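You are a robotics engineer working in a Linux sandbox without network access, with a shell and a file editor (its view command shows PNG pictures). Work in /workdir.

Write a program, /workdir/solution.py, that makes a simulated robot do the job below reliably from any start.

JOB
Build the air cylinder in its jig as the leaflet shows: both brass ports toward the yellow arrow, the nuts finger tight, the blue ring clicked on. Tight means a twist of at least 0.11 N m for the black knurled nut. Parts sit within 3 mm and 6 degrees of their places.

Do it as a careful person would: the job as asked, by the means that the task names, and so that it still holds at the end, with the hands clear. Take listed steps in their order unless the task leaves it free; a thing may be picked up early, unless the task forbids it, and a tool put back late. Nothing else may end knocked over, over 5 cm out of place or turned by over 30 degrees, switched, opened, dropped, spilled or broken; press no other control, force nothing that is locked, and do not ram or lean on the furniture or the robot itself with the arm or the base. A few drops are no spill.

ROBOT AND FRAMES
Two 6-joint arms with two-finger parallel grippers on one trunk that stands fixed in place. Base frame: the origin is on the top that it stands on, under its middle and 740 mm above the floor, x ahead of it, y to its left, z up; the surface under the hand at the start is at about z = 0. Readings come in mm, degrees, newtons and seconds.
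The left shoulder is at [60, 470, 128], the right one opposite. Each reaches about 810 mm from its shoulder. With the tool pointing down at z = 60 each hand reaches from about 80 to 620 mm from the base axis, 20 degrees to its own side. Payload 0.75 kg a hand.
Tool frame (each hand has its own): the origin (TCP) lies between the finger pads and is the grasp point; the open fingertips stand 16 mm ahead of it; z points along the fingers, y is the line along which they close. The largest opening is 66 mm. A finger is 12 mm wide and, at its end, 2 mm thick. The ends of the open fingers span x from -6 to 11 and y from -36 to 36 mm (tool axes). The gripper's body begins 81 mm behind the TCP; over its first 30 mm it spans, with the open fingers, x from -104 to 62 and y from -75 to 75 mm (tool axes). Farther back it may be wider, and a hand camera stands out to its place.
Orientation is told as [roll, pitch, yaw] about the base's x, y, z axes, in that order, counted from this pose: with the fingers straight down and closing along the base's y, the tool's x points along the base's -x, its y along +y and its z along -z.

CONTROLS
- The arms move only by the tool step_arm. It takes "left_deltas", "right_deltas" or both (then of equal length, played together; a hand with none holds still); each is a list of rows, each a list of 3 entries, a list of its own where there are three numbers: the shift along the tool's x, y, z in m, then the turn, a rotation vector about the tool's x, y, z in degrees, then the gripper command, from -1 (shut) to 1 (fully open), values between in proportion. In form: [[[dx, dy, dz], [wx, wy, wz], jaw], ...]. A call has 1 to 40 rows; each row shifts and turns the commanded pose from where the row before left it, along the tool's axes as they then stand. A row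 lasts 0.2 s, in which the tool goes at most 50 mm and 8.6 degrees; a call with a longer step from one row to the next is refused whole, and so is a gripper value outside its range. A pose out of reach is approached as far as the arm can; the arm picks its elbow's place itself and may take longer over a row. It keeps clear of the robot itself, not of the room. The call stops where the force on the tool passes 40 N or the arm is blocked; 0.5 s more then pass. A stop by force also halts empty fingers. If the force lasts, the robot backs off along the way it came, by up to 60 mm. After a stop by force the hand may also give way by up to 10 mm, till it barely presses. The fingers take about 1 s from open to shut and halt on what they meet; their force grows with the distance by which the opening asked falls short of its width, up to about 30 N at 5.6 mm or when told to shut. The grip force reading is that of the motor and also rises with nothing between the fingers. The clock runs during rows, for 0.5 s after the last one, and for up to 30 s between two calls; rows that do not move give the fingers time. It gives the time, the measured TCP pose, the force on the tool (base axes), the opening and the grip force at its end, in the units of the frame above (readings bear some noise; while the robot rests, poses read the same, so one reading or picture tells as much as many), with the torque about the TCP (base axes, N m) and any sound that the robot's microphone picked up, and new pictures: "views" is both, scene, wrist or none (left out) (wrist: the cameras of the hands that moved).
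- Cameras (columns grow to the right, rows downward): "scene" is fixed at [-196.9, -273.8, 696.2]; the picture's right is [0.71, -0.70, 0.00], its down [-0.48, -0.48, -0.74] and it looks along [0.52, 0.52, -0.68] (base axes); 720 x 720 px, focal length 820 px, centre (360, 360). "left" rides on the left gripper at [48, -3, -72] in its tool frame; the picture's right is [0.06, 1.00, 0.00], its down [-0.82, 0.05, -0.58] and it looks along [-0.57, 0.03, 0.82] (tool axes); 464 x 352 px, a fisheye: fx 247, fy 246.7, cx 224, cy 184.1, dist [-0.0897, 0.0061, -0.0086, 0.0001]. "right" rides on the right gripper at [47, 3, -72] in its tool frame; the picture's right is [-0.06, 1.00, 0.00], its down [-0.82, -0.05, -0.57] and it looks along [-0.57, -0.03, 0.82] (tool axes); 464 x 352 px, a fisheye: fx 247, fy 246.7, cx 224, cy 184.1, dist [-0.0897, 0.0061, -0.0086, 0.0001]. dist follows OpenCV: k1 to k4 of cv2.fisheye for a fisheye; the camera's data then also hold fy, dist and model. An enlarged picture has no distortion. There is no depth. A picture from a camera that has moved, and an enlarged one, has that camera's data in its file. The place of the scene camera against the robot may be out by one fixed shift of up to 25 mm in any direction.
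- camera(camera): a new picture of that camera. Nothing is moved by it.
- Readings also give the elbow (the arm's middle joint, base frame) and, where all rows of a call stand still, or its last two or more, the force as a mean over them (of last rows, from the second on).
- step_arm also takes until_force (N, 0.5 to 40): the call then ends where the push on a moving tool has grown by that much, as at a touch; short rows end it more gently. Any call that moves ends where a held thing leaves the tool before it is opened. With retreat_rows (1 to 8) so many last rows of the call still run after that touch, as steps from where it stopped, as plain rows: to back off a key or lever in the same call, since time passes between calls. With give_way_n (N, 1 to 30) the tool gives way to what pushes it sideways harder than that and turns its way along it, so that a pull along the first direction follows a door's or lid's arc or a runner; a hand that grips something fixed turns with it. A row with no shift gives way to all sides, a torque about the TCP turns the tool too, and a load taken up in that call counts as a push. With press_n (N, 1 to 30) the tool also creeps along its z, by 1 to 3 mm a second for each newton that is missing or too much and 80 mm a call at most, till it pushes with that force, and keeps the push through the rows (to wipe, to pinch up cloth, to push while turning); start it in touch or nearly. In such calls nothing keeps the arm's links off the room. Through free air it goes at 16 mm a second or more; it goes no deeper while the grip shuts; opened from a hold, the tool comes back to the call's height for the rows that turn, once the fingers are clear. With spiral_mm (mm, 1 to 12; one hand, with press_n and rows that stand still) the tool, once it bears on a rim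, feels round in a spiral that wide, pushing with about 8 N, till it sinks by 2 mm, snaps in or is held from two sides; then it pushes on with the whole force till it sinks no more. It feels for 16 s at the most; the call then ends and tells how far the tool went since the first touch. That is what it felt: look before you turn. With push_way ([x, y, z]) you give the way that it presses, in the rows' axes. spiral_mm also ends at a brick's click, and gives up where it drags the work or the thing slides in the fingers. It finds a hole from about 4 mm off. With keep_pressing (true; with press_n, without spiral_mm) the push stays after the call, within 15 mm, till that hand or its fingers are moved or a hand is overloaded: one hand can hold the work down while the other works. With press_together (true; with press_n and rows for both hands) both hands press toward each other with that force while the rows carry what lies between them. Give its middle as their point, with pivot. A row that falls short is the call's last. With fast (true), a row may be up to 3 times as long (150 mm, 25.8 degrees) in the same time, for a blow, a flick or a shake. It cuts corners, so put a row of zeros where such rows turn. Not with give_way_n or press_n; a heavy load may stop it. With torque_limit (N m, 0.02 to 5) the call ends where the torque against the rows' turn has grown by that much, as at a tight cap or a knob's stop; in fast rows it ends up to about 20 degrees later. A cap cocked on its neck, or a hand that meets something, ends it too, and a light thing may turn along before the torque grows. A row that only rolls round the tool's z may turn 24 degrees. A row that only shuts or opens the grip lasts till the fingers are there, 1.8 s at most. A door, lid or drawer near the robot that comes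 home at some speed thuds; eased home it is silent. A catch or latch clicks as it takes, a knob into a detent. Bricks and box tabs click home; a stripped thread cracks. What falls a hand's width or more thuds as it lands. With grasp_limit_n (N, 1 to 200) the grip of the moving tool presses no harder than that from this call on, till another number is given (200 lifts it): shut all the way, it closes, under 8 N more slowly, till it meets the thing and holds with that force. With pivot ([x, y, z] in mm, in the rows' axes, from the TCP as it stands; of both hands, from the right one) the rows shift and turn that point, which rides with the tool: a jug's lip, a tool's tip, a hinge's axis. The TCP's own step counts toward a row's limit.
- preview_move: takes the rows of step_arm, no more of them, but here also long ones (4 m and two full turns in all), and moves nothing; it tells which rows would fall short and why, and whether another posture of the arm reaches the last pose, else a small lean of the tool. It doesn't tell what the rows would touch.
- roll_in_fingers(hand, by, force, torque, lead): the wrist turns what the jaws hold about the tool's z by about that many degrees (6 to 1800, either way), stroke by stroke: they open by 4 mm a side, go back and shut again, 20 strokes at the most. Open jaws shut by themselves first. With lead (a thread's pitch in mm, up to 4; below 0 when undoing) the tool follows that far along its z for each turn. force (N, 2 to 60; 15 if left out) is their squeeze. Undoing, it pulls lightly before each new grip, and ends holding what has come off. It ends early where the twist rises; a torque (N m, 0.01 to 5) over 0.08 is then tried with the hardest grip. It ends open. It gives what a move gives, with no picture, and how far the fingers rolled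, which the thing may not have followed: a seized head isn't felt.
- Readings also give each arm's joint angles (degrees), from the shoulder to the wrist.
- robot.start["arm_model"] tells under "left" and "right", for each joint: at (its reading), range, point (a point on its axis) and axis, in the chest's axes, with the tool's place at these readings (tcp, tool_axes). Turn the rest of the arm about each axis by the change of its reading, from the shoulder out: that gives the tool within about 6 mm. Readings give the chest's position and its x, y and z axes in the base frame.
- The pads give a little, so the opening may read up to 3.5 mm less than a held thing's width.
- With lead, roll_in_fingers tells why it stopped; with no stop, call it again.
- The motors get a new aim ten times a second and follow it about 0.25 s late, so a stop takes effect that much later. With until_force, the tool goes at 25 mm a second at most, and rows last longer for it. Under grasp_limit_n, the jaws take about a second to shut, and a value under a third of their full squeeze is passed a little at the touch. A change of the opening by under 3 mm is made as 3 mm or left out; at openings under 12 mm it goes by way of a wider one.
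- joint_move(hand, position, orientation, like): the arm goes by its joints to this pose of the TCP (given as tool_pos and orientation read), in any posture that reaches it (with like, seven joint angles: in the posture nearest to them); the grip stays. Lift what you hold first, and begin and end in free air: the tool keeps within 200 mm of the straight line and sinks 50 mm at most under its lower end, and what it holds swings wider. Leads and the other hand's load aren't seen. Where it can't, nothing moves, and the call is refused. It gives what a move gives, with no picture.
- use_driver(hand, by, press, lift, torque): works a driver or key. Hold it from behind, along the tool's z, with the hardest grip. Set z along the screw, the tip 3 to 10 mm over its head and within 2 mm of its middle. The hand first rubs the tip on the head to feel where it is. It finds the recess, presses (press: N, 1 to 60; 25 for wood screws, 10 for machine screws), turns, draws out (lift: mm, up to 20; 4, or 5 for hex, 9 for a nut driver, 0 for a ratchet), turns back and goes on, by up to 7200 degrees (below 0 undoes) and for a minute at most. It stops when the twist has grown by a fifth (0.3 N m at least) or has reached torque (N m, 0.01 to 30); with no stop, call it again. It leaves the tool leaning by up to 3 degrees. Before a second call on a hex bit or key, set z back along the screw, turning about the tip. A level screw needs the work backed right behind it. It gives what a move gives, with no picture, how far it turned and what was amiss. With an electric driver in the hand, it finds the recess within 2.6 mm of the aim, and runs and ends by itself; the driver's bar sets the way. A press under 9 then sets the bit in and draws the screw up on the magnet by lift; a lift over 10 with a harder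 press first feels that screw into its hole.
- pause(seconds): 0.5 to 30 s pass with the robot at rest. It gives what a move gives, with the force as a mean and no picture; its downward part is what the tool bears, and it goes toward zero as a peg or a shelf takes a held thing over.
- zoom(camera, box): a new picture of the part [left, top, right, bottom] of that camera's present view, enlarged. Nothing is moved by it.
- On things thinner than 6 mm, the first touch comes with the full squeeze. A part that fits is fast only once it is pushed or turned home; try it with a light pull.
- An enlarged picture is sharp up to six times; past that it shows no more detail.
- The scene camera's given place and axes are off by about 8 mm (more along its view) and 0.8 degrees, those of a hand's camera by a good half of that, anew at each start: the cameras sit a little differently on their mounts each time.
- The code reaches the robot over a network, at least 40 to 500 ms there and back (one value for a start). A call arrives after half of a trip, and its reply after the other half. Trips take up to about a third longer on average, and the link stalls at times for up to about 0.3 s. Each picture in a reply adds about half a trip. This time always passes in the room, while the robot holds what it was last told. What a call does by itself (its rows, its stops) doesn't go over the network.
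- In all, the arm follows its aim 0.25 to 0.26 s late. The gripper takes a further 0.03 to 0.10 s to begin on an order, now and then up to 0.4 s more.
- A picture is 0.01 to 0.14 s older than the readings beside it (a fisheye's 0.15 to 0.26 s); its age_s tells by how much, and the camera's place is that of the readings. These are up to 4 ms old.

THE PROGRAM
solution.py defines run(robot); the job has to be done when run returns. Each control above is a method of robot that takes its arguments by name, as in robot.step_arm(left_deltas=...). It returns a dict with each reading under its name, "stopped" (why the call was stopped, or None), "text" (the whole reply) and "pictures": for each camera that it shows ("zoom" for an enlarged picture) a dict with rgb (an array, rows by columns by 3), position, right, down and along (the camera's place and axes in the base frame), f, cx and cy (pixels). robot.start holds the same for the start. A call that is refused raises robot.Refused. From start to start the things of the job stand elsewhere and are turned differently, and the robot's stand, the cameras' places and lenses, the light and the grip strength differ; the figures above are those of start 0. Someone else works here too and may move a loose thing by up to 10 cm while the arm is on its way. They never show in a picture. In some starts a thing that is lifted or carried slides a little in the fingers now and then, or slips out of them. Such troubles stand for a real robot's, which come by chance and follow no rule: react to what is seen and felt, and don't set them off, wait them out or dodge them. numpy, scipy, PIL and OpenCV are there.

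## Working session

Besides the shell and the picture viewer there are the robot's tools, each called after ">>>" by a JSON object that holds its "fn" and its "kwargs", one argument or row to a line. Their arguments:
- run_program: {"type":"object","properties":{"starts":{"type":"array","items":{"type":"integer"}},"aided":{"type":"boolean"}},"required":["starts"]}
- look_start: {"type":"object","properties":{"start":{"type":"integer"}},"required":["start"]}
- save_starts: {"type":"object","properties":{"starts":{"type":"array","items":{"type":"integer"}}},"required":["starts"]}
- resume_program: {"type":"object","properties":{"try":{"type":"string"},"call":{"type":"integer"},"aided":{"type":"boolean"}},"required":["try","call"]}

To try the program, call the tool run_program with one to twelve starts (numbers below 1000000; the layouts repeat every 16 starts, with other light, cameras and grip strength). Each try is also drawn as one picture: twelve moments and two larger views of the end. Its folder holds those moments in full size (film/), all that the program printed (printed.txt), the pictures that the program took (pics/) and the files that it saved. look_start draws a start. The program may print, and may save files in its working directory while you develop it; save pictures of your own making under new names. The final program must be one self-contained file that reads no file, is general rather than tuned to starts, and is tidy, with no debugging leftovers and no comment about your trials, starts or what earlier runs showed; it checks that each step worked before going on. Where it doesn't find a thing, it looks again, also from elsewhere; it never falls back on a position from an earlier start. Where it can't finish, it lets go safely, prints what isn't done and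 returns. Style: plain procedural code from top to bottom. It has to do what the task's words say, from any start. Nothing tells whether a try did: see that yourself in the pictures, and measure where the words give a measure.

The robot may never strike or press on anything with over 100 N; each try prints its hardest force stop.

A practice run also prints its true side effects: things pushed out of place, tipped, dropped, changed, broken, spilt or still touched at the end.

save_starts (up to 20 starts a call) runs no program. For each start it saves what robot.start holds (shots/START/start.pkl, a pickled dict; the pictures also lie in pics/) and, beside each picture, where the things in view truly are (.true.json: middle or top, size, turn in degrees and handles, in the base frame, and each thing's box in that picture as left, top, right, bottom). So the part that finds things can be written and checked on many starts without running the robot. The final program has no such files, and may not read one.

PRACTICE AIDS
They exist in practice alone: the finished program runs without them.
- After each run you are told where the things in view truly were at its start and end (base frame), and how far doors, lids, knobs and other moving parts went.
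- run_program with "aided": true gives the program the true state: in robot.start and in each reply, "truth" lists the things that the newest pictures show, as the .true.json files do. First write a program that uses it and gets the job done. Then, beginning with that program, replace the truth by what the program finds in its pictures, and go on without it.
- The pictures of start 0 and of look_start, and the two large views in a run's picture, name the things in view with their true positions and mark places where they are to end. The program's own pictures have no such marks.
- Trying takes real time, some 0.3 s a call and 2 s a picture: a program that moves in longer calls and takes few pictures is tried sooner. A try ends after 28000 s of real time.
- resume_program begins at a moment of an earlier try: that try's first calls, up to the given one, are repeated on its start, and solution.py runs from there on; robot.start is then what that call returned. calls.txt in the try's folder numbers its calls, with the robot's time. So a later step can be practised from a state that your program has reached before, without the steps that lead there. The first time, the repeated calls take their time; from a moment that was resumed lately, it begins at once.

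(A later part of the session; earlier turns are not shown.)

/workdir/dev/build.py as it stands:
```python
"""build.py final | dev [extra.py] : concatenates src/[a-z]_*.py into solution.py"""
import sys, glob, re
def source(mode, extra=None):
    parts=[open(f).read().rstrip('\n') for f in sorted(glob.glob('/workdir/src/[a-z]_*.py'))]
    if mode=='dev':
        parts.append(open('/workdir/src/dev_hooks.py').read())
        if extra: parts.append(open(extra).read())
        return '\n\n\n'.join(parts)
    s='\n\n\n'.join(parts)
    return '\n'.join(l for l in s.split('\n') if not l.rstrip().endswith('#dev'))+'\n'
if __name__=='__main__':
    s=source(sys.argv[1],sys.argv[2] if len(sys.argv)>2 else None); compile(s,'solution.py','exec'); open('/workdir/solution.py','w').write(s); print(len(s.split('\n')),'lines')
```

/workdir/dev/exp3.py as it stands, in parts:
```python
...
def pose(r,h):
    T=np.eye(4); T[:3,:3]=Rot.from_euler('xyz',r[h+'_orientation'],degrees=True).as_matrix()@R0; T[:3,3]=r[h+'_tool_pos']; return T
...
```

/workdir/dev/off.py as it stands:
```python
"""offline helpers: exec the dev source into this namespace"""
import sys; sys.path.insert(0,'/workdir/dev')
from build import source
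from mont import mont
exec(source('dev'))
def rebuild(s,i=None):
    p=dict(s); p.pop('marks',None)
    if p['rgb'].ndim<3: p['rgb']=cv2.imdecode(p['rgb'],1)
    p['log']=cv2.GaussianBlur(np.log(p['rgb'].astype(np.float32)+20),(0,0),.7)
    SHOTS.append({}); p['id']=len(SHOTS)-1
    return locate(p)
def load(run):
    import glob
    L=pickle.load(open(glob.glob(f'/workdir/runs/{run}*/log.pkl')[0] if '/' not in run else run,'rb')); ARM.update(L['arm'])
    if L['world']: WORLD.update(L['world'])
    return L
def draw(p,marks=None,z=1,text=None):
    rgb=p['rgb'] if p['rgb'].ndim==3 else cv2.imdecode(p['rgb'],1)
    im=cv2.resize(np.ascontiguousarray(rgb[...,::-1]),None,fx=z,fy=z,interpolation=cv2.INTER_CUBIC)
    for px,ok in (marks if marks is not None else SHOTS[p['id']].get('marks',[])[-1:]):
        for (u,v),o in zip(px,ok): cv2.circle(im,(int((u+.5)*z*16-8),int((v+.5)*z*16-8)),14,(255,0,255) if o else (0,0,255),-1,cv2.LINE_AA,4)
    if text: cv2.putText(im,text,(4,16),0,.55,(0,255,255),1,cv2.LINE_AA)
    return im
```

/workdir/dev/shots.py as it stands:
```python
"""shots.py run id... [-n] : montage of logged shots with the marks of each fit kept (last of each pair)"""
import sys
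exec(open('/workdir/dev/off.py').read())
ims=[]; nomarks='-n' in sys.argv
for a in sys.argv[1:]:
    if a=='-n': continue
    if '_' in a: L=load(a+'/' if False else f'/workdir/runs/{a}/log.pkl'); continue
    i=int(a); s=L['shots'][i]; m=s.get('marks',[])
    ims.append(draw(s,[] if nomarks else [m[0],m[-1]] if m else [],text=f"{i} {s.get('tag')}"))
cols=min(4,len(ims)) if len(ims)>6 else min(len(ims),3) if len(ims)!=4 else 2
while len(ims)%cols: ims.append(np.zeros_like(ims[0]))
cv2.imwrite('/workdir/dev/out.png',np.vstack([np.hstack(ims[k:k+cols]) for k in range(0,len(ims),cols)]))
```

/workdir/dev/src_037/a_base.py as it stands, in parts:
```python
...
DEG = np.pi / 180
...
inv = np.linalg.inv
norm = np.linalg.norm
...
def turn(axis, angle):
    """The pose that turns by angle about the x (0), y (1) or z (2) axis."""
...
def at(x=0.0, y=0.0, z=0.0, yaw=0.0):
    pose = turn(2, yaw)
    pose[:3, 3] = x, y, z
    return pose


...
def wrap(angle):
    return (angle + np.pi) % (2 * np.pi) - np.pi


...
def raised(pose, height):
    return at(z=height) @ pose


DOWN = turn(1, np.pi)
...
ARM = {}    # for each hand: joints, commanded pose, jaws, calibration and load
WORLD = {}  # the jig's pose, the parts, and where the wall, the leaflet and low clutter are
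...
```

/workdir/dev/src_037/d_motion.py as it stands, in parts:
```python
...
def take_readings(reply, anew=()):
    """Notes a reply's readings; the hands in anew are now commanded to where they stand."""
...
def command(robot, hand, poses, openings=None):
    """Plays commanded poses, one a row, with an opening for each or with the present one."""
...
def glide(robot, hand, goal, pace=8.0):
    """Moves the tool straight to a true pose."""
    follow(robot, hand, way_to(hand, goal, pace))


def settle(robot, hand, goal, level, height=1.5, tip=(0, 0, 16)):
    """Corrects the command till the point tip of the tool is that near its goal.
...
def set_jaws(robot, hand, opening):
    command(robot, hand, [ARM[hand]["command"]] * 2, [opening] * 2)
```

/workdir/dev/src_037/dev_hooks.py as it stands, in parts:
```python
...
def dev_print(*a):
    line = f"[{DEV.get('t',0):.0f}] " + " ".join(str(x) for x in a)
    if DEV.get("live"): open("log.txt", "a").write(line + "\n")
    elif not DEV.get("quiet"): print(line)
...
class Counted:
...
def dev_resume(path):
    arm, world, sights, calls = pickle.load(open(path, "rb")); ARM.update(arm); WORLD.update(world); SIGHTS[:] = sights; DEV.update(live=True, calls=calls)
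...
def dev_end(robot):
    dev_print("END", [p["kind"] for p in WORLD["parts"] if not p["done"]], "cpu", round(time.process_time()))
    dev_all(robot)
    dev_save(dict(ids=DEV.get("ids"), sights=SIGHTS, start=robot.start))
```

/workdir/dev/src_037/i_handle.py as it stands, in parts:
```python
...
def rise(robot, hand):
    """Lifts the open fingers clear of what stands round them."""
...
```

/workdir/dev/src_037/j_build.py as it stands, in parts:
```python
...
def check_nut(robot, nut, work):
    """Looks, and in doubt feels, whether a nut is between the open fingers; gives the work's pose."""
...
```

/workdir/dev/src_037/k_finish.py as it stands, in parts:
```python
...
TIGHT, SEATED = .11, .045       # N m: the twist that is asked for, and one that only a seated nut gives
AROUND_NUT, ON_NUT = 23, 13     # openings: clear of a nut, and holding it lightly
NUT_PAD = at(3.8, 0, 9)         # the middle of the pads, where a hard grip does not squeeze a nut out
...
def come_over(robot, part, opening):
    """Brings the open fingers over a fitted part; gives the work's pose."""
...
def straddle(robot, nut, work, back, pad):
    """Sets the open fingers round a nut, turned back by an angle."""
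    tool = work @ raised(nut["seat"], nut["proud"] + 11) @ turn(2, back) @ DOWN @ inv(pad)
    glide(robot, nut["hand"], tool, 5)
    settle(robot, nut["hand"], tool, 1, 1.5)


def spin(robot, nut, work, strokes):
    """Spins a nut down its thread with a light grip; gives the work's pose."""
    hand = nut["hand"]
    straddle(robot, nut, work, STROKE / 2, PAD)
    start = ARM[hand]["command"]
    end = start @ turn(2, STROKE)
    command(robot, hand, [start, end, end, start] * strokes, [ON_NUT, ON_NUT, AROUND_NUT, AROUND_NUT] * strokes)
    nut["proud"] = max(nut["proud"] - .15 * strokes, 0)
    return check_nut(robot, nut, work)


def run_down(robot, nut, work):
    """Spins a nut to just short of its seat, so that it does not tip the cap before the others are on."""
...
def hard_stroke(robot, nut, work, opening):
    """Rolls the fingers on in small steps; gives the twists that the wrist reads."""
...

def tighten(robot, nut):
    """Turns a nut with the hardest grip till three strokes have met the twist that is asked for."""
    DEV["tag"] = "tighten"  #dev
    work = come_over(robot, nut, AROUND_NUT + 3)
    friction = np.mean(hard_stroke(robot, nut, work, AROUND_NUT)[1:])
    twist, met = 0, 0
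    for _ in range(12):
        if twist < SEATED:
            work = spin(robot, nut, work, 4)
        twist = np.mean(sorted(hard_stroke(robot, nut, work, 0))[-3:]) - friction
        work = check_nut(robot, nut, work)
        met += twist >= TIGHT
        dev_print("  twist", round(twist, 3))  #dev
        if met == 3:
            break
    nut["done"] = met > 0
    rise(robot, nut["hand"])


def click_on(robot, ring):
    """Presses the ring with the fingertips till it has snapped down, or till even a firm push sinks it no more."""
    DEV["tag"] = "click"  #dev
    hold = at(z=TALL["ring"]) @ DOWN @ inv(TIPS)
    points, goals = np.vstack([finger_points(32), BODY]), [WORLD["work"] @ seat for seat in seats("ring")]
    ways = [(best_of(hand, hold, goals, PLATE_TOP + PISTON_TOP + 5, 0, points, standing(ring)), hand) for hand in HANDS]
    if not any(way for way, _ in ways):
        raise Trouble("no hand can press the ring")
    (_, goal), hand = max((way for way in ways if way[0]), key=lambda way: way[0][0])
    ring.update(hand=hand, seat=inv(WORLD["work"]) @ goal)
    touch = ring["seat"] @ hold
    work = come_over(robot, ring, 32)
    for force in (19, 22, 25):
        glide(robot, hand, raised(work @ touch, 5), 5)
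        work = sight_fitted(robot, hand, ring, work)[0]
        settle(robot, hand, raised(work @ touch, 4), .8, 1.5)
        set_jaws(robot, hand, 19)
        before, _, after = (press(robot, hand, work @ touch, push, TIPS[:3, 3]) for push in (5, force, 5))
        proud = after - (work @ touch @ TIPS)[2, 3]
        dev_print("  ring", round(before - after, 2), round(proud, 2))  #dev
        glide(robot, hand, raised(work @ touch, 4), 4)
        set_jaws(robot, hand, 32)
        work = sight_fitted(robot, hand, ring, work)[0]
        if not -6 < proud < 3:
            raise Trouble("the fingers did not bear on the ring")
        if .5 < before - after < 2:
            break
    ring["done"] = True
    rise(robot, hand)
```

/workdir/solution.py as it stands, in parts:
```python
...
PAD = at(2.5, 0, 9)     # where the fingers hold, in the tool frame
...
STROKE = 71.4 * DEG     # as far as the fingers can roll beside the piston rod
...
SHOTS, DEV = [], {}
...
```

```bash
cd /workdir && awk -F'[][]' '$2>=1340 && $2<=1400' runs/037_start37/log.txt | cut -c1-220 | tail -32; echo; awk -F'[][]' '$2>=1180 && $2<=1420' runs/037_start47/log.txt | grep -v -E "settle|press|fitted|work " | cut -c1-220 | tail -40; for s in 27 37 38 40 41 42 44 45 46 47 49 50; do echo $s $(grep -E "  twist|  ring " runs/037_start$s/log.txt | awk '{ if ($2=="ring") printf "R(%s,%s) ", $3, $4; else printf "%s ", substr($3,2)}'); done
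```

```text
[1343] SNAP fasten5 call 531
[1344]    travel left [229.  11. 186.] top 201.0 room 23.9 routes 2
[1349]    work 130 0.75 0.76 [ 0.23  0.37 -0.09] [ 0.3 -0.1 -1.8]
[1349]   fitted nut 130 0.79 [ 0.04 -0.14  0.52] [0.  0.1 0. ] (230, 14, 130, 51, 0) (252, 36, 109, -92, 0)
[1352]    settle left 1 [-0.28  1.45 -2.92]
[1358]    settle left 1 [-0.56  0.13  0.52]
[1364]    stroke 23 [0.03, 0.07, 0.05, 0.08, 0.07, 0.06] gap 22.9 grip 0.0
[1373]    settle left 2 [ 0.29 -0.41 -0.95]
[1383]    work 131 0.26 0.34 [-3.    3.79 -3.77] [-0.  -0.1  0.3]
[1383] TROUBLE tighten | the work cannot be made out | call 550
[1383]    TRUTH [('cap', 251, 35, 70, -91, 0), ('barrel', 253, 35, 66, -28, 0), ('piston', 253, 35, 101, 38, 0), ('cap', 252, 35, 109, -91, 0), ('nut', 275, 57, 130, -55, 0), ('nut', 231, 57, 130, 101, 0), ('nut', 275, 1
[1392]    travel left [229.  11. 186.] top 201.0 room 24.0 routes 2
[1396]    work 132 0.75 0.75 [0.28 0.22 0.33] [ 0.2 -0.  -1. ]
[1396]   fitted nut 132 0.76 [ 0.04 -0.2   0.14] [ 0.   0.1 -0. ] (231, 13, 130, -16, 0) (252, 35, 109, -91, 0)
[1399]    settle left 1 [ 0.95 -0.64 -0.4 ]

[1260] SNAP fit_part6 call 370
[1260] relay nut left lean 20 [230. -90.]
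[1263]    travel left [199. 422.  49.] top 201.0 room 23.8 routes 11
[1271]    sight nut 106 0.99 [-0.1  0.1 -0.4] [-0.1  0.   0. ]
[1281]    sight nut 107 1.0 [-0.2  0.4  0.2] [ 0.1 -0.  -0. ]
[1286] picked nut gap 14.5 in hand [0.6 0.  0.5] grip 25.7
[1290]    travel left [224. -88.  42.] top 207.0 room 27.4 routes 12
[1305]    in hand nut 108 0.91 0.83 [-0.3   0.05 -0.58] [-0.1 -0.8 -0. ] gap 14.5
[1317] TROUBLE set down nut | no hand can bring the nut to its place | call 387
[1317]    TRUTH [('cap', 251, 35, 70, -90, 0), ('barrel', 252, 34, 66, 92, 0), ('piston', 252, 34, 101, -178, 0), ('cap', 251, 34, 109, -90, 0), ('nut', 231, 13, 130, -81, 0), ('nut', 231, 57, 130, 165, 0), ('nut', 275, 
[1326] relay nut right lean 0 [230. -90.]
[1326]    travel left [280. 430. 240.] top 201.0 room 23.6 routes 11
[1338]    travel right [241. -90.  51.] top 149.0 room 36.0 routes 4
[1345]    sight nut 109 0.94 [ 5.1  1.1 -2.4] [-0. -0. -0.]
[1355]    sight nut 110 0.99 [-0.9  0.3  0.9] [-0. -0.  0.]
[1363] picked nut gap 14.7 in hand [ 0.8  0.  -0.2] grip 25.9
[1366]    travel right [232. -92.  43.] top 86.0 room 26.1 routes 4
[1373]    in hand nut 111 0.93 0.93 [-0.83  0.01  0.53] [ 0.   0.7 -0. ] gap 14.7
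[1385] plan nut left lean 0 yaw 45
[1385]    travel right [ 260. -400.  240.] top 146.0 room 24.5 routes 2
[1395]    travel left [225. -87.  51.] top 201.0 room 24.0 routes 11
[1403]    sight nut 112 0.96 [-0.7 -2.5 -0.5] [-0.  0.  0.]
[1413]    sight nut 113 0.99 [ 0.2 -0.1  0.1] [ 0.1  0.  -0. ]
27 .203 .183 .189 .193 .19 .197 .211 .197 .191 .236 .213 .203 R(0.99,-0.18)
37 .112 .112 .122 .135 .109 .155 .135 .127 .11 .117 .141 .137 .134 R(0.93,0.12)
38 .145 .128 .131 .165 .215 .182 .163 .149 .163 .174 .181 .167 R(1.12,-0.41)
40 .137 .127 .133 .113 .133 .133 .137 .127 .15 .151 .148 .141 R(0.97,0.14)
41 .133 .139 .139 .148 .115 .121 .155 .132 .165 .146 .156 .149 R(0.96,0.19)
42 .132 .122 .115 .147 .127 .141 .138 .158 .121 .163 .136 .143 R(0.56,0.1)
44 .133 .129 .133 .135 .132 .122 .121 .104 .134 .134 .119 .142 .139 R(1.25,0.08)
45 .178 .161 .168 .151 .177 .154 .199 .183 .203 .198 .205 .185 R(1.06,-0.0)
46 .143 .153 .147 .172 .175 .182 .164 .191 .174 .181 .181 .215 R(0.93,0.08)
47 .153 .167 .143 .159 .169 .153 .189 .173 .166 .139 .133 .143 R(1.37,-0.31)
49 .143 .133 .146 .151 .138 .158 .153 .136 .166 .164 .171 .167 R(1.04,0.17)
50 .22 .187 .193 .208 .225 .211 .202 .235 .209 .171 .185 .195 R(0.87,-0.16)
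```

```bash
cd /workdir && for s in 37 44 50; do echo == $s; grep -E "  stroke" runs/037_start$s/log.txt | cut -c1-120; done; for s in 27 37 38 40 41 42 44 45 46 47 49 50; do echo $s $(grep -E "  stroke 0" runs/037_start$s/log.txt | awk '{printf "%s/%s ", $(NF-2), $NF}' | cut -c1-130); done
```

```text
== 37
[1195]    stroke 23 [0.07, 0.05, 0.09, 0.05, 0.03, 0.07] gap 22.6 grip 0.1
[1225]    stroke 0 [0.19, 0.16, 0.11, 0.09, 0.15, 0.16] gap 14.6 grip 22.7
[1238]    stroke 0 [0.16, 0.18, 0.1, 0.13, 0.16, 0.17] gap 14.6 grip 22.4
[1249]    stroke 0 [0.18, 0.19, 0.17, 0.16, 0.13, 0.16] gap 14.6 grip 23.3
[1275]    stroke 23 [0.03, 0.04, 0.03, 0.09, 0.04, 0.04] gap 22.6 grip 0.0
[1302]    stroke 0 [0.11, 0.11, 0.17, 0.2, 0.16, 0.18] gap 14.9 grip 23.3
[1315]    stroke 0 [0.14, 0.13, 0.14, 0.15, 0.12, 0.18] gap 14.9 grip 23.3
[1326]    stroke 0 [0.19, 0.11, 0.12, 0.21, 0.15, 0.21] gap 14.9 grip 23.6
[1338]    stroke 0 [0.18, 0.17, 0.1, 0.17, 0.15, 0.2] gap 14.9 grip 23.2
[1364]    stroke 23 [0.03, 0.07, 0.05, 0.08, 0.07, 0.06] gap 22.9 grip 0.0
[1415]    stroke 23 [0.08, 0.08, 0.03, 0.07, 0.09, 0.08] gap 22.9 grip 0.1
[1443]    stroke 0 [0.17, 0.19, 0.15, 0.16, 0.21, 0.19] gap 14.9 grip 23.2
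[1456]    stroke 0 [0.16, 0.13, 0.11, 0.16, 0.2, 0.18] gap 14.9 grip 23.6
[1467]    stroke 0 [0.15, 0.13, 0.18, 0.18, 0.2, 0.18] gap 14.9 grip 23.0
[1497]    stroke 23 [0.08, 0.08, 0.02, 0.07, 0.05, 0.06] gap 22.9 grip 0.0
[1523]    stroke 0 [0.18, 0.14, 0.17, 0.19, 0.22, 0.16] gap 14.9 grip 23.4
[1534]    stroke 0 [0.11, 0.15, 0.18, 0.2, 0.2, 0.15] gap 14.9 grip 22.5
[1549]    stroke 0 [0.11, 0.17, 0.18, 0.18, 0.2, 0.19] gap 14.9 grip 23.1
== 44
[1282]    stroke 23 [0.03, 0.06, 0.05, 0.05, 0.04, 0.02] gap 23.0 grip 0.0
[1307]    stroke 0 [0.19, 0.16, 0.11, 0.17, 0.17, 0.13] gap 14.6 grip 25.3
[1321]    stroke 0 [0.15, 0.19, 0.13, 0.11, 0.16, 0.17] gap 14.6 grip 25.0
[1341]    stroke 0 [0.15, 0.21, 0.14, 0.11, 0.13, 0.17] gap 14.6 grip 25.0
[1372]    stroke 23 [0.07, 0.04, 0.05, 0.05, 0.05, 0.05] gap 22.7 grip 0.1
[1404]    stroke 0 [0.07, 0.14, 0.19, 0.19, 0.17, 0.12] gap 15.1 grip 24.6
[1418]    stroke 0 [0.12, 0.19, 0.08, 0.16, 0.19, 0.14] gap 15.1 grip 25.0
[1435]    stroke 0 [0.15, 0.16, 0.18, 0.17, 0.16, 0.16] gap 15.1 grip 24.3
[1468]    stroke 23 [0.03, 0.08, 0.04, 0.07, 0.05, 0.04] gap 23.5 grip 0.0
[1507]    stroke 0 [0.13, 0.19, 0.18, 0.11, 0.15, 0.16] gap 14.6 grip 24.5
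[1522]    stroke 0 [0.14, 0.15, 0.19, 0.13, 0.14, 0.13] gap 14.6 grip 25.0
[1534]    stroke 0 [0.2, 0.17, 0.2, 0.13, 0.12, 0.14] gap 14.6 grip 25.2
[1557]    stroke 0 [0.2, 0.14, 0.2, 0.17, 0.11, 0.17] gap 14.6 grip 24.9
[1600]    stroke 23 [0.02, 0.05, 0.05, 0.06, 0.02, 0.06] gap 23.0 grip 0.0
[1627]    stroke 0 [0.15, 0.17, 0.1, 0.16, 0.14, 0.17] gap 14.8 grip 25.4
[1646]    stroke 0 [0.18, 0.16, 0.13, 0.18, 0.21, 0.17] gap 14.8 grip 25.3
[1663]    stroke 0 [0.18, 0.19, 0.18, 0.15, 0.16, 0.19] gap 14.6 grip 25.1
== 50
[1200]    stroke 23 [0.07, 0.03, 0.07, 0.05, 0.04, 0.06] gap 23.1 grip 0.0
[1239]    stroke 0 [0.21, 0.2, 0.2, 0.3, 0.25, 0.26] gap 15.0 grip 33.0
[1253]    stroke 0 [0.22, 0.19, 0.19, 0.18, 0.23, 0.26] gap 15.0 grip 32.8
[1271]    stroke 0 [0.2, 0.12, 0.17, 0.22, 0.26, 0.25] gap 15.0 grip 32.4
[1297]    stroke 23 [0.03, 0.06, 0.02, 0.03, 0.06, 0.04] gap 22.8 grip 0.0
[1331]    stroke 0 [0.21, 0.19, 0.19, 0.24, 0.23, 0.28] gap 14.6 grip 32.8
[1345]    stroke 0 [0.29, 0.19, 0.17, 0.23, 0.22, 0.28] gap 14.6 grip 33.3
[1361]    stroke 0 [0.28, 0.25, 0.12, 0.19, 0.23, 0.2] gap 14.6 grip 33.0
[1388]    stroke 23 [0.05, 0.07, 0.07, 0.01, 0.03, 0.06] gap 22.4 grip 0.0
[1420]    stroke 0 [0.13, 0.22, 0.2, 0.21, 0.25, 0.28] gap 15.0 grip 33.4
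[1438]    stroke 0 [0.24, 0.15, 0.26, 0.24, 0.27, 0.32] gap 14.6 grip 32.7
[1452]    stroke 0 [0.22, 0.17, 0.21, 0.23, 0.19, 0.32] gap 15.0 grip 33.0
[1483]    stroke 23 [0.04, 0.06, 0.09, 0.06, 0.06, 0.04] gap 22.8 grip 0.1
[1512]    stroke 0 [0.24, 0.27, 0.19, 0.18, 0.19, 0.13] gap 14.6 grip 33.3
[1531]    stroke 0 [0.22, 0.27, 0.21, 0.2, 0.19, 0.25] gap 14.6 grip 32.5
[1544]    stroke 0 [0.23, 0.28, 0.22, 0.17, 0.23, 0.26] gap 14.6 grip 32.3
27 14.8/32.9 14.8/33.0 14.8/33.2 14.6/32.9 14.6/33.3 14.6/32.8 14.8/33.0 14.8/33.2 14.8/32.7 14.5/33.1 14.5/33.3 14.6/33.0
37 14.6/22.7 14.6/22.4 14.6/23.3 14.9/23.3 14.9/23.3 14.9/23.6 14.9/23.2 14.9/23.2 14.9/23.6 14.9/23.0 14.9/23.4 14.9/22.5 14.9/23.1
38 14.5/33.2 14.9/33.3 14.9/33.1 14.9/33.5 14.9/32.9 14.9/32.9 14.9/33.4 14.9/33.2 14.9/33.1 14.5/33.1 14.9/33.2 14.9/33.3
40 14.5/27.9 14.8/27.7 14.8/27.5 15.0/27.5 15.0/27.9 15.0/27.9 14.8/28.1 14.8/27.9 14.8/27.9 14.8/28.8 14.8/28.4 14.8/28.0
41 14.9/25.4 14.9/24.9 14.9/24.5 14.9/24.9 14.9/25.4 14.9/25.2 14.7/25.0 14.7/25.1 14.7/25.0 14.9/24.5 14.7/24.9 14.7/24.8
42 15.0/24.4 14.9/24.0 15.0/24.2 14.9/24.1 14.9/23.5 14.9/23.5 14.6/23.8 14.6/23.7 14.6/24.0 14.8/23.8 14.8/23.9 14.9/24.2
44 14.6/25.3 14.6/25.0 14.6/25.0 15.1/24.6 15.1/25.0 15.1/24.3 14.6/24.5 14.6/25.0 14.6/25.2 14.6/24.9 14.8/25.4 14.8/25.3 14.6/25.1
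45 14.4/33.0 14.4/33.4 14.4/33.2 14.8/33.1 14.8/32.9 14.8/32.8 14.8/32.9 14.8/33.4 14.8/32.7 14.8/32.8 14.8/32.9 14.8/32.8
46 14.8/31.1 14.8/30.6 14.8/30.9 14.7/30.7 14.6/30.7 14.6/30.5 14.6/31.1 14.6/31.4 14.6/31.1 14.6/30.7 14.6/30.6 14.6/30.4
47 14.8/26.1 14.8/26.3 14.8/26.3 14.8/26.3 14.8/26.2 14.8/26.4 15.0/26.4 14.8/25.6 14.8/26.0 14.8/26.0 14.8/26.2 14.7/26.0
49 15.0/29.4 15.0/28.9 15.0/29.7 15.0/29.0 15.0/28.5 15.0/29.0 15.0/29.0 14.7/29.2 14.7/28.5 14.7/29.6 14.7/28.6 15.0/29.4
50 15.0/33.0 15.0/32.8 15.0/32.4 14.6/32.8 14.6/33.3 14.6/33.0 15.0/33.4 14.6/32.7 15.0/33.0 14.6/33.3 14.6/32.5 14.6/32.3
```

```bash
cd /workdir && cat dev/x_nut5.py dev/x_util.py; grep SNAP runs/037_start37/log.txt; grep -h -E "stroke|twist|yaw" runs/027_start*/log.txt | head -40 | cut -c1-160
```

```text
exec(open("/workdir/dev/x_util.py").read())
def run(robot):
    robot = Counted(robot); dev_resume("/workdir/runs/016_start2/snap_k22.pkl")
    hand, goal, work, seat = WORLD["x"]; DEV["tag"] = "tight"
    try:
        rows_call(robot, hand, [[Z, Z, J(23)]] + [[Z, [0, 0, -22.5], J(23)]] * 3)
        for rep in range(7):
            nut = work @ seat
            p = photograph(robot, hand, around(nut, 16, -4, 20))
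            nut, share, _ = fit(SHAPES["nut"], nut, [p], doubts(3, 1, .3, 0), reach=3)
            dev_print("nut in tool", (inv(tool_pose(hand)) @ nut)[:3, 3].round(2), share, nut[:3, 3].round(1))
            yaw = yaw_of(goal) - 21 * DEG
            tool = at(*nut[:3, 3], yaw) @ at(z=11) @ DOWN @ inv(at(3.8, 0, 9))
            glide(robot, hand, tool, 4, shiver=True); settle(robot, hand, tool, 1, 1.5)
            set_jaws(robot, hand, 0)
            before = ARM[hand]["command"]
            r = command(robot, hand, [before @ at(3.8) @ turn(2, k * 4 * DEG) @ at(-3.8) for k in range(1, 13)], torque_limit=.15)
            show(r, hand, f"hard {r['stopped']}"); peek(robot, hand, goal)
            set_jaws(robot, hand, 24)
    except Trouble as e: print("Trouble", e)
    finally:
        dev_save()
def truth_near(name, xy, r=60):
    return [(t["centre"], t["yaw"], t["tilt"]) for t in DEV.get("truth", []) if t["name"] == name and norm(np.array(t["centre"][:2]) - xy) < r]
def show(reply, hand, label):
    extra = [l for l in reply["text"].split("\n") if not l.startswith(("left_", "right_", "chest", "time"))]
    dev_print(label, "F", reply[hand + "_contact_force"], "T", reply[hand + "_torque"], "gap", reply[hand + "_finger_gap"], "q6", round(ARM[hand]["q"][5] / DEG, 1), tool_pose(hand)[:3, 3].round(1), " | ".join(extra))
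def peek(robot, hand, pose):
    p = photograph(robot, hand, around(pose, 22, -10, 24)); xy = WORLD["jig"][:2, 3]
    dev_print("   peek", p["id"], truth_near("black knurled nut", xy), truth_near("tie-rod end cap", xy), truth_near("blue wiper ring", xy))
def rows_call(robot, hand, rows, **o):
    r = robot.step_arm(**{hand + "_deltas": rows}, **o); take_readings(r)
    for s, w, j in rows: ARM[hand]["command"] = ARM[hand]["command"] @ nudge([*np.multiply(s, 1000), *np.multiply(w, DEG)])
    ARM[hand]["jaw"] = rows[-1][2]
    return r
def lag(hand):
    return round(offset(inv(forward(hand, ARM[hand]["q"])) @ ARM[hand]["command"], np.eye(4))[5] / DEG, 2)
J = lambda g: 2 * g / 66 - 1
Z = [0, 0, 0]
[119] SNAP survey call 66
[119] SNAP clear_jig4 call 66
[119] SNAP clear_jig5 call 66
[119] SNAP clear_jig6 call 66
[119] SNAP clear_jig7 call 66
[119] SNAP clear_jig8 call 66
[214] SNAP fit_part0 call 97
[311] SNAP fit_part1 call 143
[368] SNAP fit_part2 call 170
[436] SNAP fit_part3 call 200
[626] SNAP fit_part4 call 256
[799] SNAP fit_part5 call 305
[987] SNAP fit_part6 call 363
[1178] SNAP fit_part7 call 417
[1254] SNAP fasten4 call 469
[1343] SNAP fasten5 call 531
[1472] SNAP fasten6 call 608
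[1554] SNAP fasten7 call 663
[1645] SNAP fasten8 call 702
[445] plan nut left lean 0 yaw -45
[660]    stroke 23 [0.06, 0.04, 0.05, 0.05, 0.05, 0.07] gap 22.9 grip 0.1
[673]    stroke 0 [0.14, 0.15, 0.16, 0.17, 0.2, 0.23] gap 15.1 grip 22.1
[674]   twist 0.148
[686]    stroke 0 [0.2, 0.19, 0.12, 0.1, 0.17, 0.16] gap 14.8 grip 21.8
[688]   twist 0.135
[702]    stroke 0 [0.17, 0.23, 0.14, 0.14, 0.13, 0.16] gap 14.8 grip 22.0
[703]   twist 0.135
[708] plan ring left lean 0 yaw -90
```

```bash
cd /workdir && cat > dev/x_tw.py <<'E'
def nut_yaw(robot, nut):
    r = robot.camera(camera=nut["hand"]); xy = (WORLD["work"] @ nut["seat"])[:2, 3]
    t = min((t for t in r["truth"] if t["name"] == "black knurled nut"), key=lambda t: norm(np.array(t["centre"][:2]) - xy))
    return int(t["yaw"])
def mean_torque(robot, hand, n=3):
    return round(float(np.mean([robot.pause(seconds=.5)[hand + "_torque"][2] for _ in range(n)])), 3)
def grip(robot, nut, work, pad=NUT_PAD, depth=0, back=24):
    tool = work @ raised(nut["seat"], nut["proud"] + 11 - depth) @ turn(2, back * DEG) @ DOWN @ inv(pad)
    glide(robot, nut["hand"], tool, 5); settle(robot, nut["hand"], tool, 1, 1.5); set_jaws(robot, nut["hand"], 0)
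def rolls(robot, nut, angles, pad=NUT_PAD):
    hand = nut["hand"]; start = ARM[hand]["command"]
    command(robot, hand, [start @ pad @ turn(2, a * DEG) @ inv(pad) for a in angles])
def fine(robot, nut, work):
    hand = nut["hand"]; grip(robot, nut, work); q0 = ARM[hand]["q"][5]; out = []
    for _ in range(8):
        rolls(robot, nut, [6]); t = ARM[hand]["torque"]
        out.append((round((ARM[hand]["q"][5] - q0) / DEG), nut_yaw(robot, nut), t, mean_torque(robot, hand)))
    set_jaws(robot, hand, AROUND_NUT); dev_print("FINE", out, "after", nut_yaw(robot, nut))
    return out
def variant(robot, nut, work, name, angles, **k):
    hand = nut["hand"]; grip(robot, nut, work, **k)
    if angles is None:
        r = robot.roll_in_fingers(hand=hand, by=45, force=60, torque=.4); take_readings(r, [hand]); ARM[hand]["opening"] = ARM[hand]["gap"]
        dev_print([l for l in r["text"].split("\n") if not l.startswith(("left_", "right_", "chest", "time"))])
    else: rolls(robot, nut, angles, k.get("pad", NUT_PAD))
    t = ARM[hand]["torque"]
    set_jaws(robot, hand, AROUND_NUT); dev_print("VAR", name, "T", t, "yaw", nut_yaw(robot, nut))
def run(robot):
    robot = Counted(robot)
    dev_resume("/workdir/runs/037_start37/snap_fit_part7.pkl"); take_readings(robot.start)
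    nuts = sorted(WORLD["parts"][4:8], key=lambda nut: nut["seat"][0, 3] * nut["seat"][1, 3] > 0)
    try:
        for k, nut in enumerate(nuts):
            dev_print("NUT", k)
            work = come_over(robot, nut, AROUND_NUT + 3)
            straddle(robot, nut, work, 24 * DEG, NUT_PAD)
            if k < 2:
                for _ in range(10):
                    out = fine(robot, nut, work)
                    work = check_nut(robot, nut, work)
                    if abs(wrap((out[-1][1] - out[0][1]) * DEG)) < 2 * DEG: break
            else:
                for _ in range(3):
                    work = spin(robot, nut, work, 2); dev_print("SPIN", nut_yaw(robot, nut))
                for _ in range(3):
                    hard_stroke(robot, nut, work, 0); dev_print("STD", nut_yaw(robot, nut)); work = check_nut(robot, nut, work)
            vs = [("slow", list(range(2, 49, 2)), {}), ("medium", [8, 16, 24, 32, 40, 48], {}), ("fast", [23, 46], dict(pad=at(0, 0, 9))), ("deep", [8, 16, 24, 32, 40, 48], dict(depth=3.5)),
                  ("x5", [8, 16, 24, 32, 40, 48], dict(pad=at(5.3, 0, 9))), ("x2", [8, 16, 24, 32, 40, 48], dict(pad=at(2, 0, 9))), ("rif", None, {})]
            for name, angles, kw in (vs if k % 2 == 0 else vs[::-1]):
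                variant(robot, nut, work, name, angles, **kw); work = check_nut(robot, nut, work)
            rise(robot, nut["hand"])
    except Exception:
        import traceback
        dev_print("CRASH", traceback.format_exc()); print("CRASH")
    dev_end(robot)
E
python3 dev/build.py dev dev/x_tw.py
```

```text
2230 lines
```

>>> {"fn": "resume_program", "kwargs": {
  "try": "037_start37",
  "call": 417,
  "aided": true
}}

```text
start 37: the program ran to its end; ended at 1913 s after 688 calls; force stops 0; side effects: none; picture: runs/038_start37/film.png
truly, at the start (base frame, mm): tie-rod end cap middle [305.0, 418.0, 60.0], turned -106.0 degrees; cylinder barrel middle [426.0, 3.0, 32.0], turned 33.0 degrees; piston middle [245.0, -69.0, 62.0], turned 10.0 degrees; front cap middle [347.0, -116.0, 16.0], turned -36.0 degrees; black knurled nut middle [319.0, 112.0, 8.0], turned 29.0 degrees; black knurled nut middle [445.0, 216.0, 8.0], turned 88.0 degrees; black knurled nut middle [133.0, 258.0, 8.0], turned -80.0 degrees; black knurled nut middle [362.0, 64.0, 8.0], turned 95.0 degrees; blue wiper ring middle [391.0, -199.0, 5.0], turned -93.0 degrees; leaflet middle [594.0, -19.0, 133.0], turned -96.0 degrees; nut block middle [253.0, 280.0, 5.0], turned -90.0 degrees; brass knurled nut middle [318.0, -285.0, 14.0], turned 90.0 degrees; brass knurled nut middle [278.0, -285.0, 14.0], turned 90.0 degrees; nut block middle [278.0, -285.0, 5.0], turned -90.0 degrees; brass knurled nut middle [238.0, -285.0, 14.0], turned 90.0 degrees; studded hub middle [257.0, -383.0, 25.0], turned -76.0 degrees
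truly, at the end (base frame, mm): tie-rod end cap middle [251.0, 35.0, 70.0], turned -90.0 degrees; cylinder barrel middle [253.0, 35.0, 66.0], turned -28.0 degrees; piston middle [253.0, 35.0, 101.0], turned 38.0 degrees; front cap middle [252.0, 35.0, 109.0], turned -91.0 degrees; black knurled nut middle [275.0, 57.0, 130.0], turned -55.0 degrees; black knurled nut middle [231.0, 57.0, 130.0], turned 103.0 degrees; black knurled nut middle [275.0, 13.0, 130.0], turned -97.0 degrees; black knurled nut middle [231.0, 13.0, 130.0], turned -14.0 degrees; blue wiper ring middle [391.0, -199.0, 5.0], turned -93.0 degrees; studded hub middle [257.0, -383.0, 25.0], turned -76.0 degrees; brass knurled nut middle [238.0, -285.0, 14.0], turned 90.0 degrees; brass knurled nut middle [278.0, -285.0, 14.0], turned 90.0 degrees; bushed flex ring middle [368.0, -395.0, 7.0], turned -65.0 degrees; brass knurled nut middle [318.0, -285.0, 14.0], turned 90.0 degrees; nut block middle [278.0, -285.0, 5.0], turned -90.0 degrees; nut block middle [253.0, 280.0, 5.0], turned -90.0 degrees
CRASH
```

```bash
cd /workdir; grep -E "NUT|FINE|VAR|SPIN|STD|CRASH|Trouble|Error|rolled|stroke" runs/038_start37/log.txt | sed 's/np.float64//g' | cut -c1-330; tail -12 runs/038_start37/log.txt | cut -c1-200
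```

```text
[1178] NUT 0
[1233] FINE [(6, -14, 0.07, 0.077), (12, -20, 0.09, 0.05), (17, -25, 0.11, 0.057), (23, -31, 0.09, 0.063), (29, -37, 0.07, 0.06), (36, -43, 0.07, 0.06), (41, -49, 0.08, 0.08), (47, -54, 0.13, 0.05)] after -54
[1276] FINE [(5, -60, 0.09, 0.063), (11, -66, 0.13, 0.053), (17, -71, 0.12, 0.08), (23, -75, 0.17, 0.12), (29, -78, 0.16, 0.08), (35, -80, 0.17, 0.07), (41, -81, 0.12, 0.097), (47, -82, 0.16, 0.087)] after -82
[1315] FINE [(6, -83, 0.19, 0.11), (11, -85, 0.2, 0.133), (17, -86, 0.16, 0.097), (23, -86, 0.18, 0.06), (29, -86, 0.13, 0.06), (35, -86, 0.17, 0.097), (41, -87, 0.17, 0.117), (47, -87, 0.16, 0.077)] after -87
[1358] FINE [(5, -88, 0.18, 0.077), (11, -88, 0.25, 0.1), (17, -89, 0.18, 0.123), (23, -89, 0.16, 0.067), (29, -89, 0.09, 0.06), (35, -89, 0.13, 0.083), (41, -90, 0.15, 0.077), (47, -90, 0.16, 0.117)] after -90
[1396] FINE [(5, -90, 0.18, 0.103), (11, -90, 0.2, 0.103), (17, -91, 0.22, 0.147), (23, -91, 0.16, 0.097), (29, -91, 0.13, 0.09), (35, -92, 0.13, 0.063), (41, -92, 0.15, 0.113), (47, -92, 0.19, 0.08)] after -92
[1437] FINE [(5, -92, 0.15, 0.1), (11, -92, 0.15, 0.117), (17, -93, 0.21, 0.113), (23, -93, 0.17, 0.12), (29, -94, 0.16, 0.067), (35, -94, 0.14, 0.103), (41, -94, 0.13, 0.09), (47, -94, 0.16, 0.1)] after -94
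[1476] FINE [(5, -94, 0.15, 0.087), (11, -94, 0.13, 0.073), (17, -94, 0.19, 0.09), (23, -95, 0.19, 0.09), (29, -95, 0.17, 0.063), (35, -95, 0.14, 0.027), (41, -95, 0.15, 0.06), (47, -95, 0.12, 0.07)] after -95
[1488] VAR slow T 0.18 yaw -96
[1497] VAR medium T 0.15 yaw -96
[1504] VAR fast T 0.09 yaw -96
[1516] VAR deep T 0.12 yaw -97
[1531] VAR x5 T 0.21 yaw -98
[1546] VAR x2 T 0.14 yaw -98
[1567] ['fingers rolled: 45.0', 'strokes: 1']
[1568] VAR rif T 0.07 yaw -98
[1572] NUT 1
[1628] FINE [(5, -100, 0.11, 0.117), (11, -106, 0.1, 0.08), (17, -112, 0.08, 0.053), (23, -118, 0.07, 0.05), (29, -124, 0.09, 0.073), (35, -130, 0.09, 0.083), (41, -136, 0.08, 0.073), (47, -142, 0.09, 0.083)] after -142
[1671] FINE [(6, -147, 0.09, 0.087), (12, -153, 0.1, 0.057), (18, -159, 0.07, 0.05), (23, -165, 0.07, 0.09), (29, -171, 0.09, 0.09), (35, -177, 0.11, 0.08), (41, 177, 0.1, 0.04), (47, 171, 0.14, 0.073)] after 171
[1710] FINE [(5, 166, 0.13, 0.077), (11, 160, 0.1, 0.063), (17, 155, 0.1, 0.083), (23, 149, 0.14, 0.073), (29, 143, 0.09, 0.087), (35, 138, 0.13, 0.083), (41, 132, 0.14, 0.073), (47, 126, 0.17, 0.063)] after 126
[1750] FINE [(5, 123, 0.17, 0.093), (11, 121, 0.18, 0.09), (17, 118, 0.16, 0.083), (23, 116, 0.19, 0.077), (29, 115, 0.15, 0.11), (35, 114, 0.23, 0.117), (41, 110, 0.17, 0.113), (47, 110, 0.13, 0.07)] after 109
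[1788] FINE [(5, 109, 0.17, 0.137), (11, 109, 0.14, 0.047), (17, 109, 0.15, 0.063), (23, 109, 0.16, 0.097), (29, 109, 0.11, 0.11), (35, 108, 0.18, 0.1), (41, 108, 0.22, 0.077), (47, 108, 0.17, 0.093)] after 107
[1802] ['fingers rolled: 45.0', 'strokes: 1']
[1803] VAR rif T 0.06 yaw 107
[1813] VAR x2 T 0.16 yaw 106
[1826] VAR x5 T 0.2 yaw 105
[1843] VAR deep T 0.21 yaw 105
[1855] VAR fast T 0.16 yaw 104
[1870] VAR medium T 0.17 yaw 103
[1882] VAR slow T 0.21 yaw 102
[1886] NUT 2
[1913] CRASH Traceback (most recent call last):
    work = spin(robot, nut, work, 2); dev_print("SPIN", nut_yaw(robot, nut))
    raise Trouble("the work cannot be made out")
<run_path>.Trouble: the work cannot be made out
    return check_nut(robot, nut, work)
  File "solution.py", line 1835, in check_nut
    work, there = sight_fitted(robot, hand, nut, work)
                  ~~~~~~~~~~~~^^^^^^^^^^^^^^^^^^^^^^^^
  File "solution.py", line 1806, in sight_fitted
    work = sight_work(picture, work, SEAT[kind], part, work @ place)
  File "solution.py", line 1677, in sight_work
    raise Trouble("the work cannot be made out")
<run_path>.Trouble: the work cannot be made out

[1913] END ['nut', 'nut', 'nut', 'nut', 'ring'] cpu 26
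[1913]    TRUTH [('cap', 251, 35, 70, -90, 0), ('barrel', 253, 35, 66, -28, 0), ('piston', 253, 35, 101, 38, 0), ('cap', 252, 35, 109, -91, 0), ('nut', 275, 57, 130, -55, 0), ('nut', 231, 57, 130, 103
```

```bash
cd /workdir; export OMP_NUM_THREADS=1; python3 dev/shots.py 037_start37 130 131 132 133; grep -E "work 13[0-9]|work 12[0-9]" runs/037_start37/log.txt | cut -c1-100
```

```text
[1210]    work 120 0.18 0.41 [-2.88 -1.04 -0.37] [ 0.  -0.1  1.2]
[1226]    work 121 0.34 0.81 [2.99 0.6  0.63] [-0.  -0.1 -2.6]
[1239]    work 122 0.78 0.78 [ 0.2   0.11 -0.02] [-0.  -0.  -0.1]
[1250]    work 123 0.78 0.78 [ 0.14 -0.02  0.02] [-0. -0.  0.]
[1258]    work 124 0.71 0.71 [-0.11  0.08  0.45] [-0.1 -0.2 -1.6]
[1292]    work 125 0.75 0.75 [-0.03  0.32  0.06] [-0.2 -0.1  0.6]
[1304]    work 126 0.69 0.69 [-0.13  0.11  0.04] [-0.   0.1 -0.7]
[1317]    work 127 0.72 0.72 [ 0.19  0.14 -0.01] [-0.   0.  -0.1]
[1328]    work 128 0.7 0.7 [-0.08  0.3   0.09] [-0.   0.  -0.1]
[1339]    work 129 0.76 0.76 [ 0.15 -0.07  0.06] [-0. -0. -0.]
[1349]    work 130 0.75 0.76 [ 0.23  0.37 -0.09] [ 0.3 -0.1 -1.8]
[1383]    work 131 0.26 0.34 [-3.    3.79 -3.77] [-0.  -0.1  0.3]
[1396]    work 132 0.75 0.75 [0.28 0.22 0.33] [ 0.2 -0.  -1. ]
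[1430]    work 133 0.24 0.41 [-0.9   3.81 -0.08] [-0.   0.1  0.6]
[1444]    work 134 0.2 0.77 [ 1.27 -3.93 -0.05] [ 0.  -0.  -1.3]
[1457]    work 135 0.78 0.78 [ 0.11 -0.13 -0.14] [ 0.2 -0.1 -0. ]
[1468]    work 136 0.75 0.75 [-0.15  0.15  0.11] [0.1 0.  0. ]
[1477]    work 137 0.73 0.72 [ 0.36  0.29 -0.11] [-0.   0.  -1.6]
[1512]    work 138 0.38 0.56 [ 2.11 -1.75  0.05] [0.  0.2 1.7]
[1524]    work 139 0.79 0.71 [-1.73  1.45  0.45] [ 0.1  0.1 -1.8]
```

View /workdir/dev/out.png

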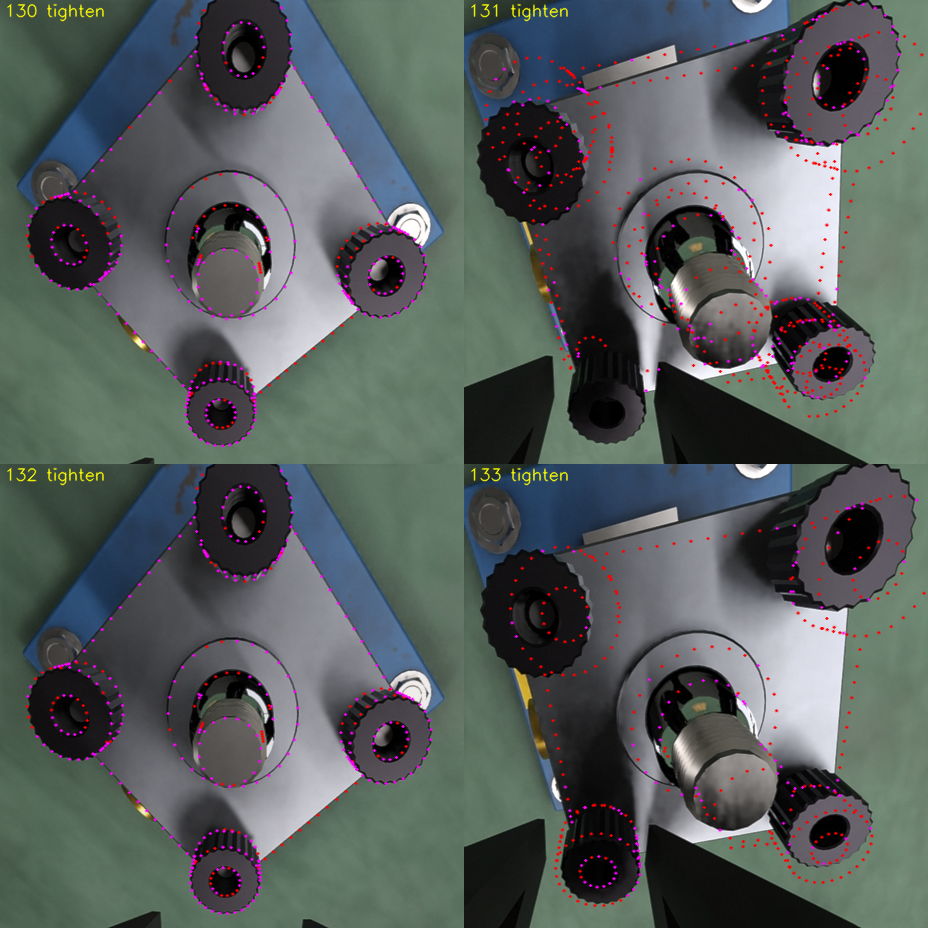

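```bash
cd /workdir && python3 - <<'E'
p='src/k_finish.py'; s=open(p).read()
old='''    """Spins a nut down its thread with a light grip; gives the work's pose."""
    hand = nut["hand"]
    straddle(robot, nut, work, STROKE / 2, PAD)
    start = ARM[hand]["command"]
    end = start @ turn(2, STROKE)
    command(robot, hand, [start, end, end, start] * strokes, [ON_NUT, ON_NUT, AROUND_NUT, AROUND_NUT] * strokes)
'''
new='''    """Spins a nut down its thread with a light grip; gives the work's pose.

    The last rows stand still, since a picture is older than the readings.
    """
    hand = nut["hand"]
    straddle(robot, nut, work, STROKE / 2, PAD)
    start = ARM[hand]["command"]
    end = start @ turn(2, STROKE)
    command(robot, hand, [start, end, end, start] * strokes + [start] * 3,
            [ON_NUT, ON_NUT, AROUND_NUT, AROUND_NUT] * strokes + [AROUND_NUT] * 3)
'''
assert old in s; s=s.replace(old,new)
old=s[s.index('def tighten'):s.index('def click_on')]
new='''def tighten(robot, nut):
    """Turns a nut with the hardest grip till six strokes have met the twist, or three have amply passed it."""
    DEV["tag"] = "tighten"  #dev
    work = come_over(robot, nut, AROUND_NUT + 3)
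    friction = np.mean(hard_stroke(robot, nut, work, AROUND_NUT)[1:])
    twist, met = 0, 0
    for _ in range(14):
        if twist < SEATED:
            work = spin(robot, nut, work, 4)
        twist = np.mean(sorted(hard_stroke(robot, nut, work, 0))[-3:]) - friction
        work = check_nut(robot, nut, work)
        met += 2 if twist >= 1.5 * TIGHT else 1 if twist >= TIGHT else 0
        dev_print("  twist", round(twist, 3))  #dev
        if met >= 6:
            break
    nut["done"] = met > 0
    rise(robot, nut["hand"])


'''
s=s.replace(old,new); open(p,'w').write(s)
E
python3 dev/build.py final && awk 'length>120' solution.py | head; grep -n -i -E "dev|DEV|SHOTS|pickle|debug|truth|trial|start [0-9]" solution.py | head; python3 - <<'E'
import ast,re
s=open('/workdir/solution.py').read(); t=ast.parse(s)
names=[n.name for n in t.body if isinstance(n,(ast.FunctionDef,ast.ClassDef))]
for n in t.body:
    if isinstance(n,ast.Assign):
        for x in ast.walk(n.targets[0]):
            if isinstance(x,ast.Name): names.append(x.id)
used={}
for x in ast.walk(t):
    if isinstance(x,ast.Name) and isinstance(x.ctx,ast.Load): used[x.id]=used.get(x.id,0)+1
print('unused',[n for n in names if n not in used]); print('dups',[n for n in set(names) if names.count(n)>1])
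import builtins
for f in t.body:
    if isinstance(f,ast.FunctionDef):
        st={x.id for x in ast.walk(f) if isinstance(x,ast.Name) and isinstance(x.ctx,ast.Store)}|{a.arg for x in ast.walk(f) if isinstance(x,ast.arguments) for a in x.args+([x.vararg] if x.vararg else [])}|{x.name for x in ast.walk(f) if isinstance(x,(ast.FunctionDef,ast.ExceptHandler))}
        ld={x.id for x in ast.walk(f) if isinstance(x,ast.Name) and isinstance(x.ctx,ast.Load)}
        un=st-ld-{'_',f.name}; und=ld-st-set(names)-set(dir(builtins))-{'np','cv2','itertools','ConvexHull','Rotation'}
        sh=(st-{f.name})&set(names)
        if un or und or sh: print(f.name,'unused',un,'undefined',und,'shadow',sh)
E
```

```text
2076 lines
    there = share > (.55 if centred else .35) and norm(miss[:2]) < 3.5 and miss[2] < most + 6 and tilt_of(pose) < 6 * DEG
unused ['run']
dups []
way_to unused set() undefined set() shadow {'spin'}
vantage unused set() undefined set() shadow {'distance', 'roll'}
close_pictures unused set() undefined set() shadow {'roll'}
best_of unused set() undefined set() shadow {'rise'}
plan unused set() undefined set() shadow {'rise'}
plan_relay unused set() undefined set() shadow {'task'}
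```

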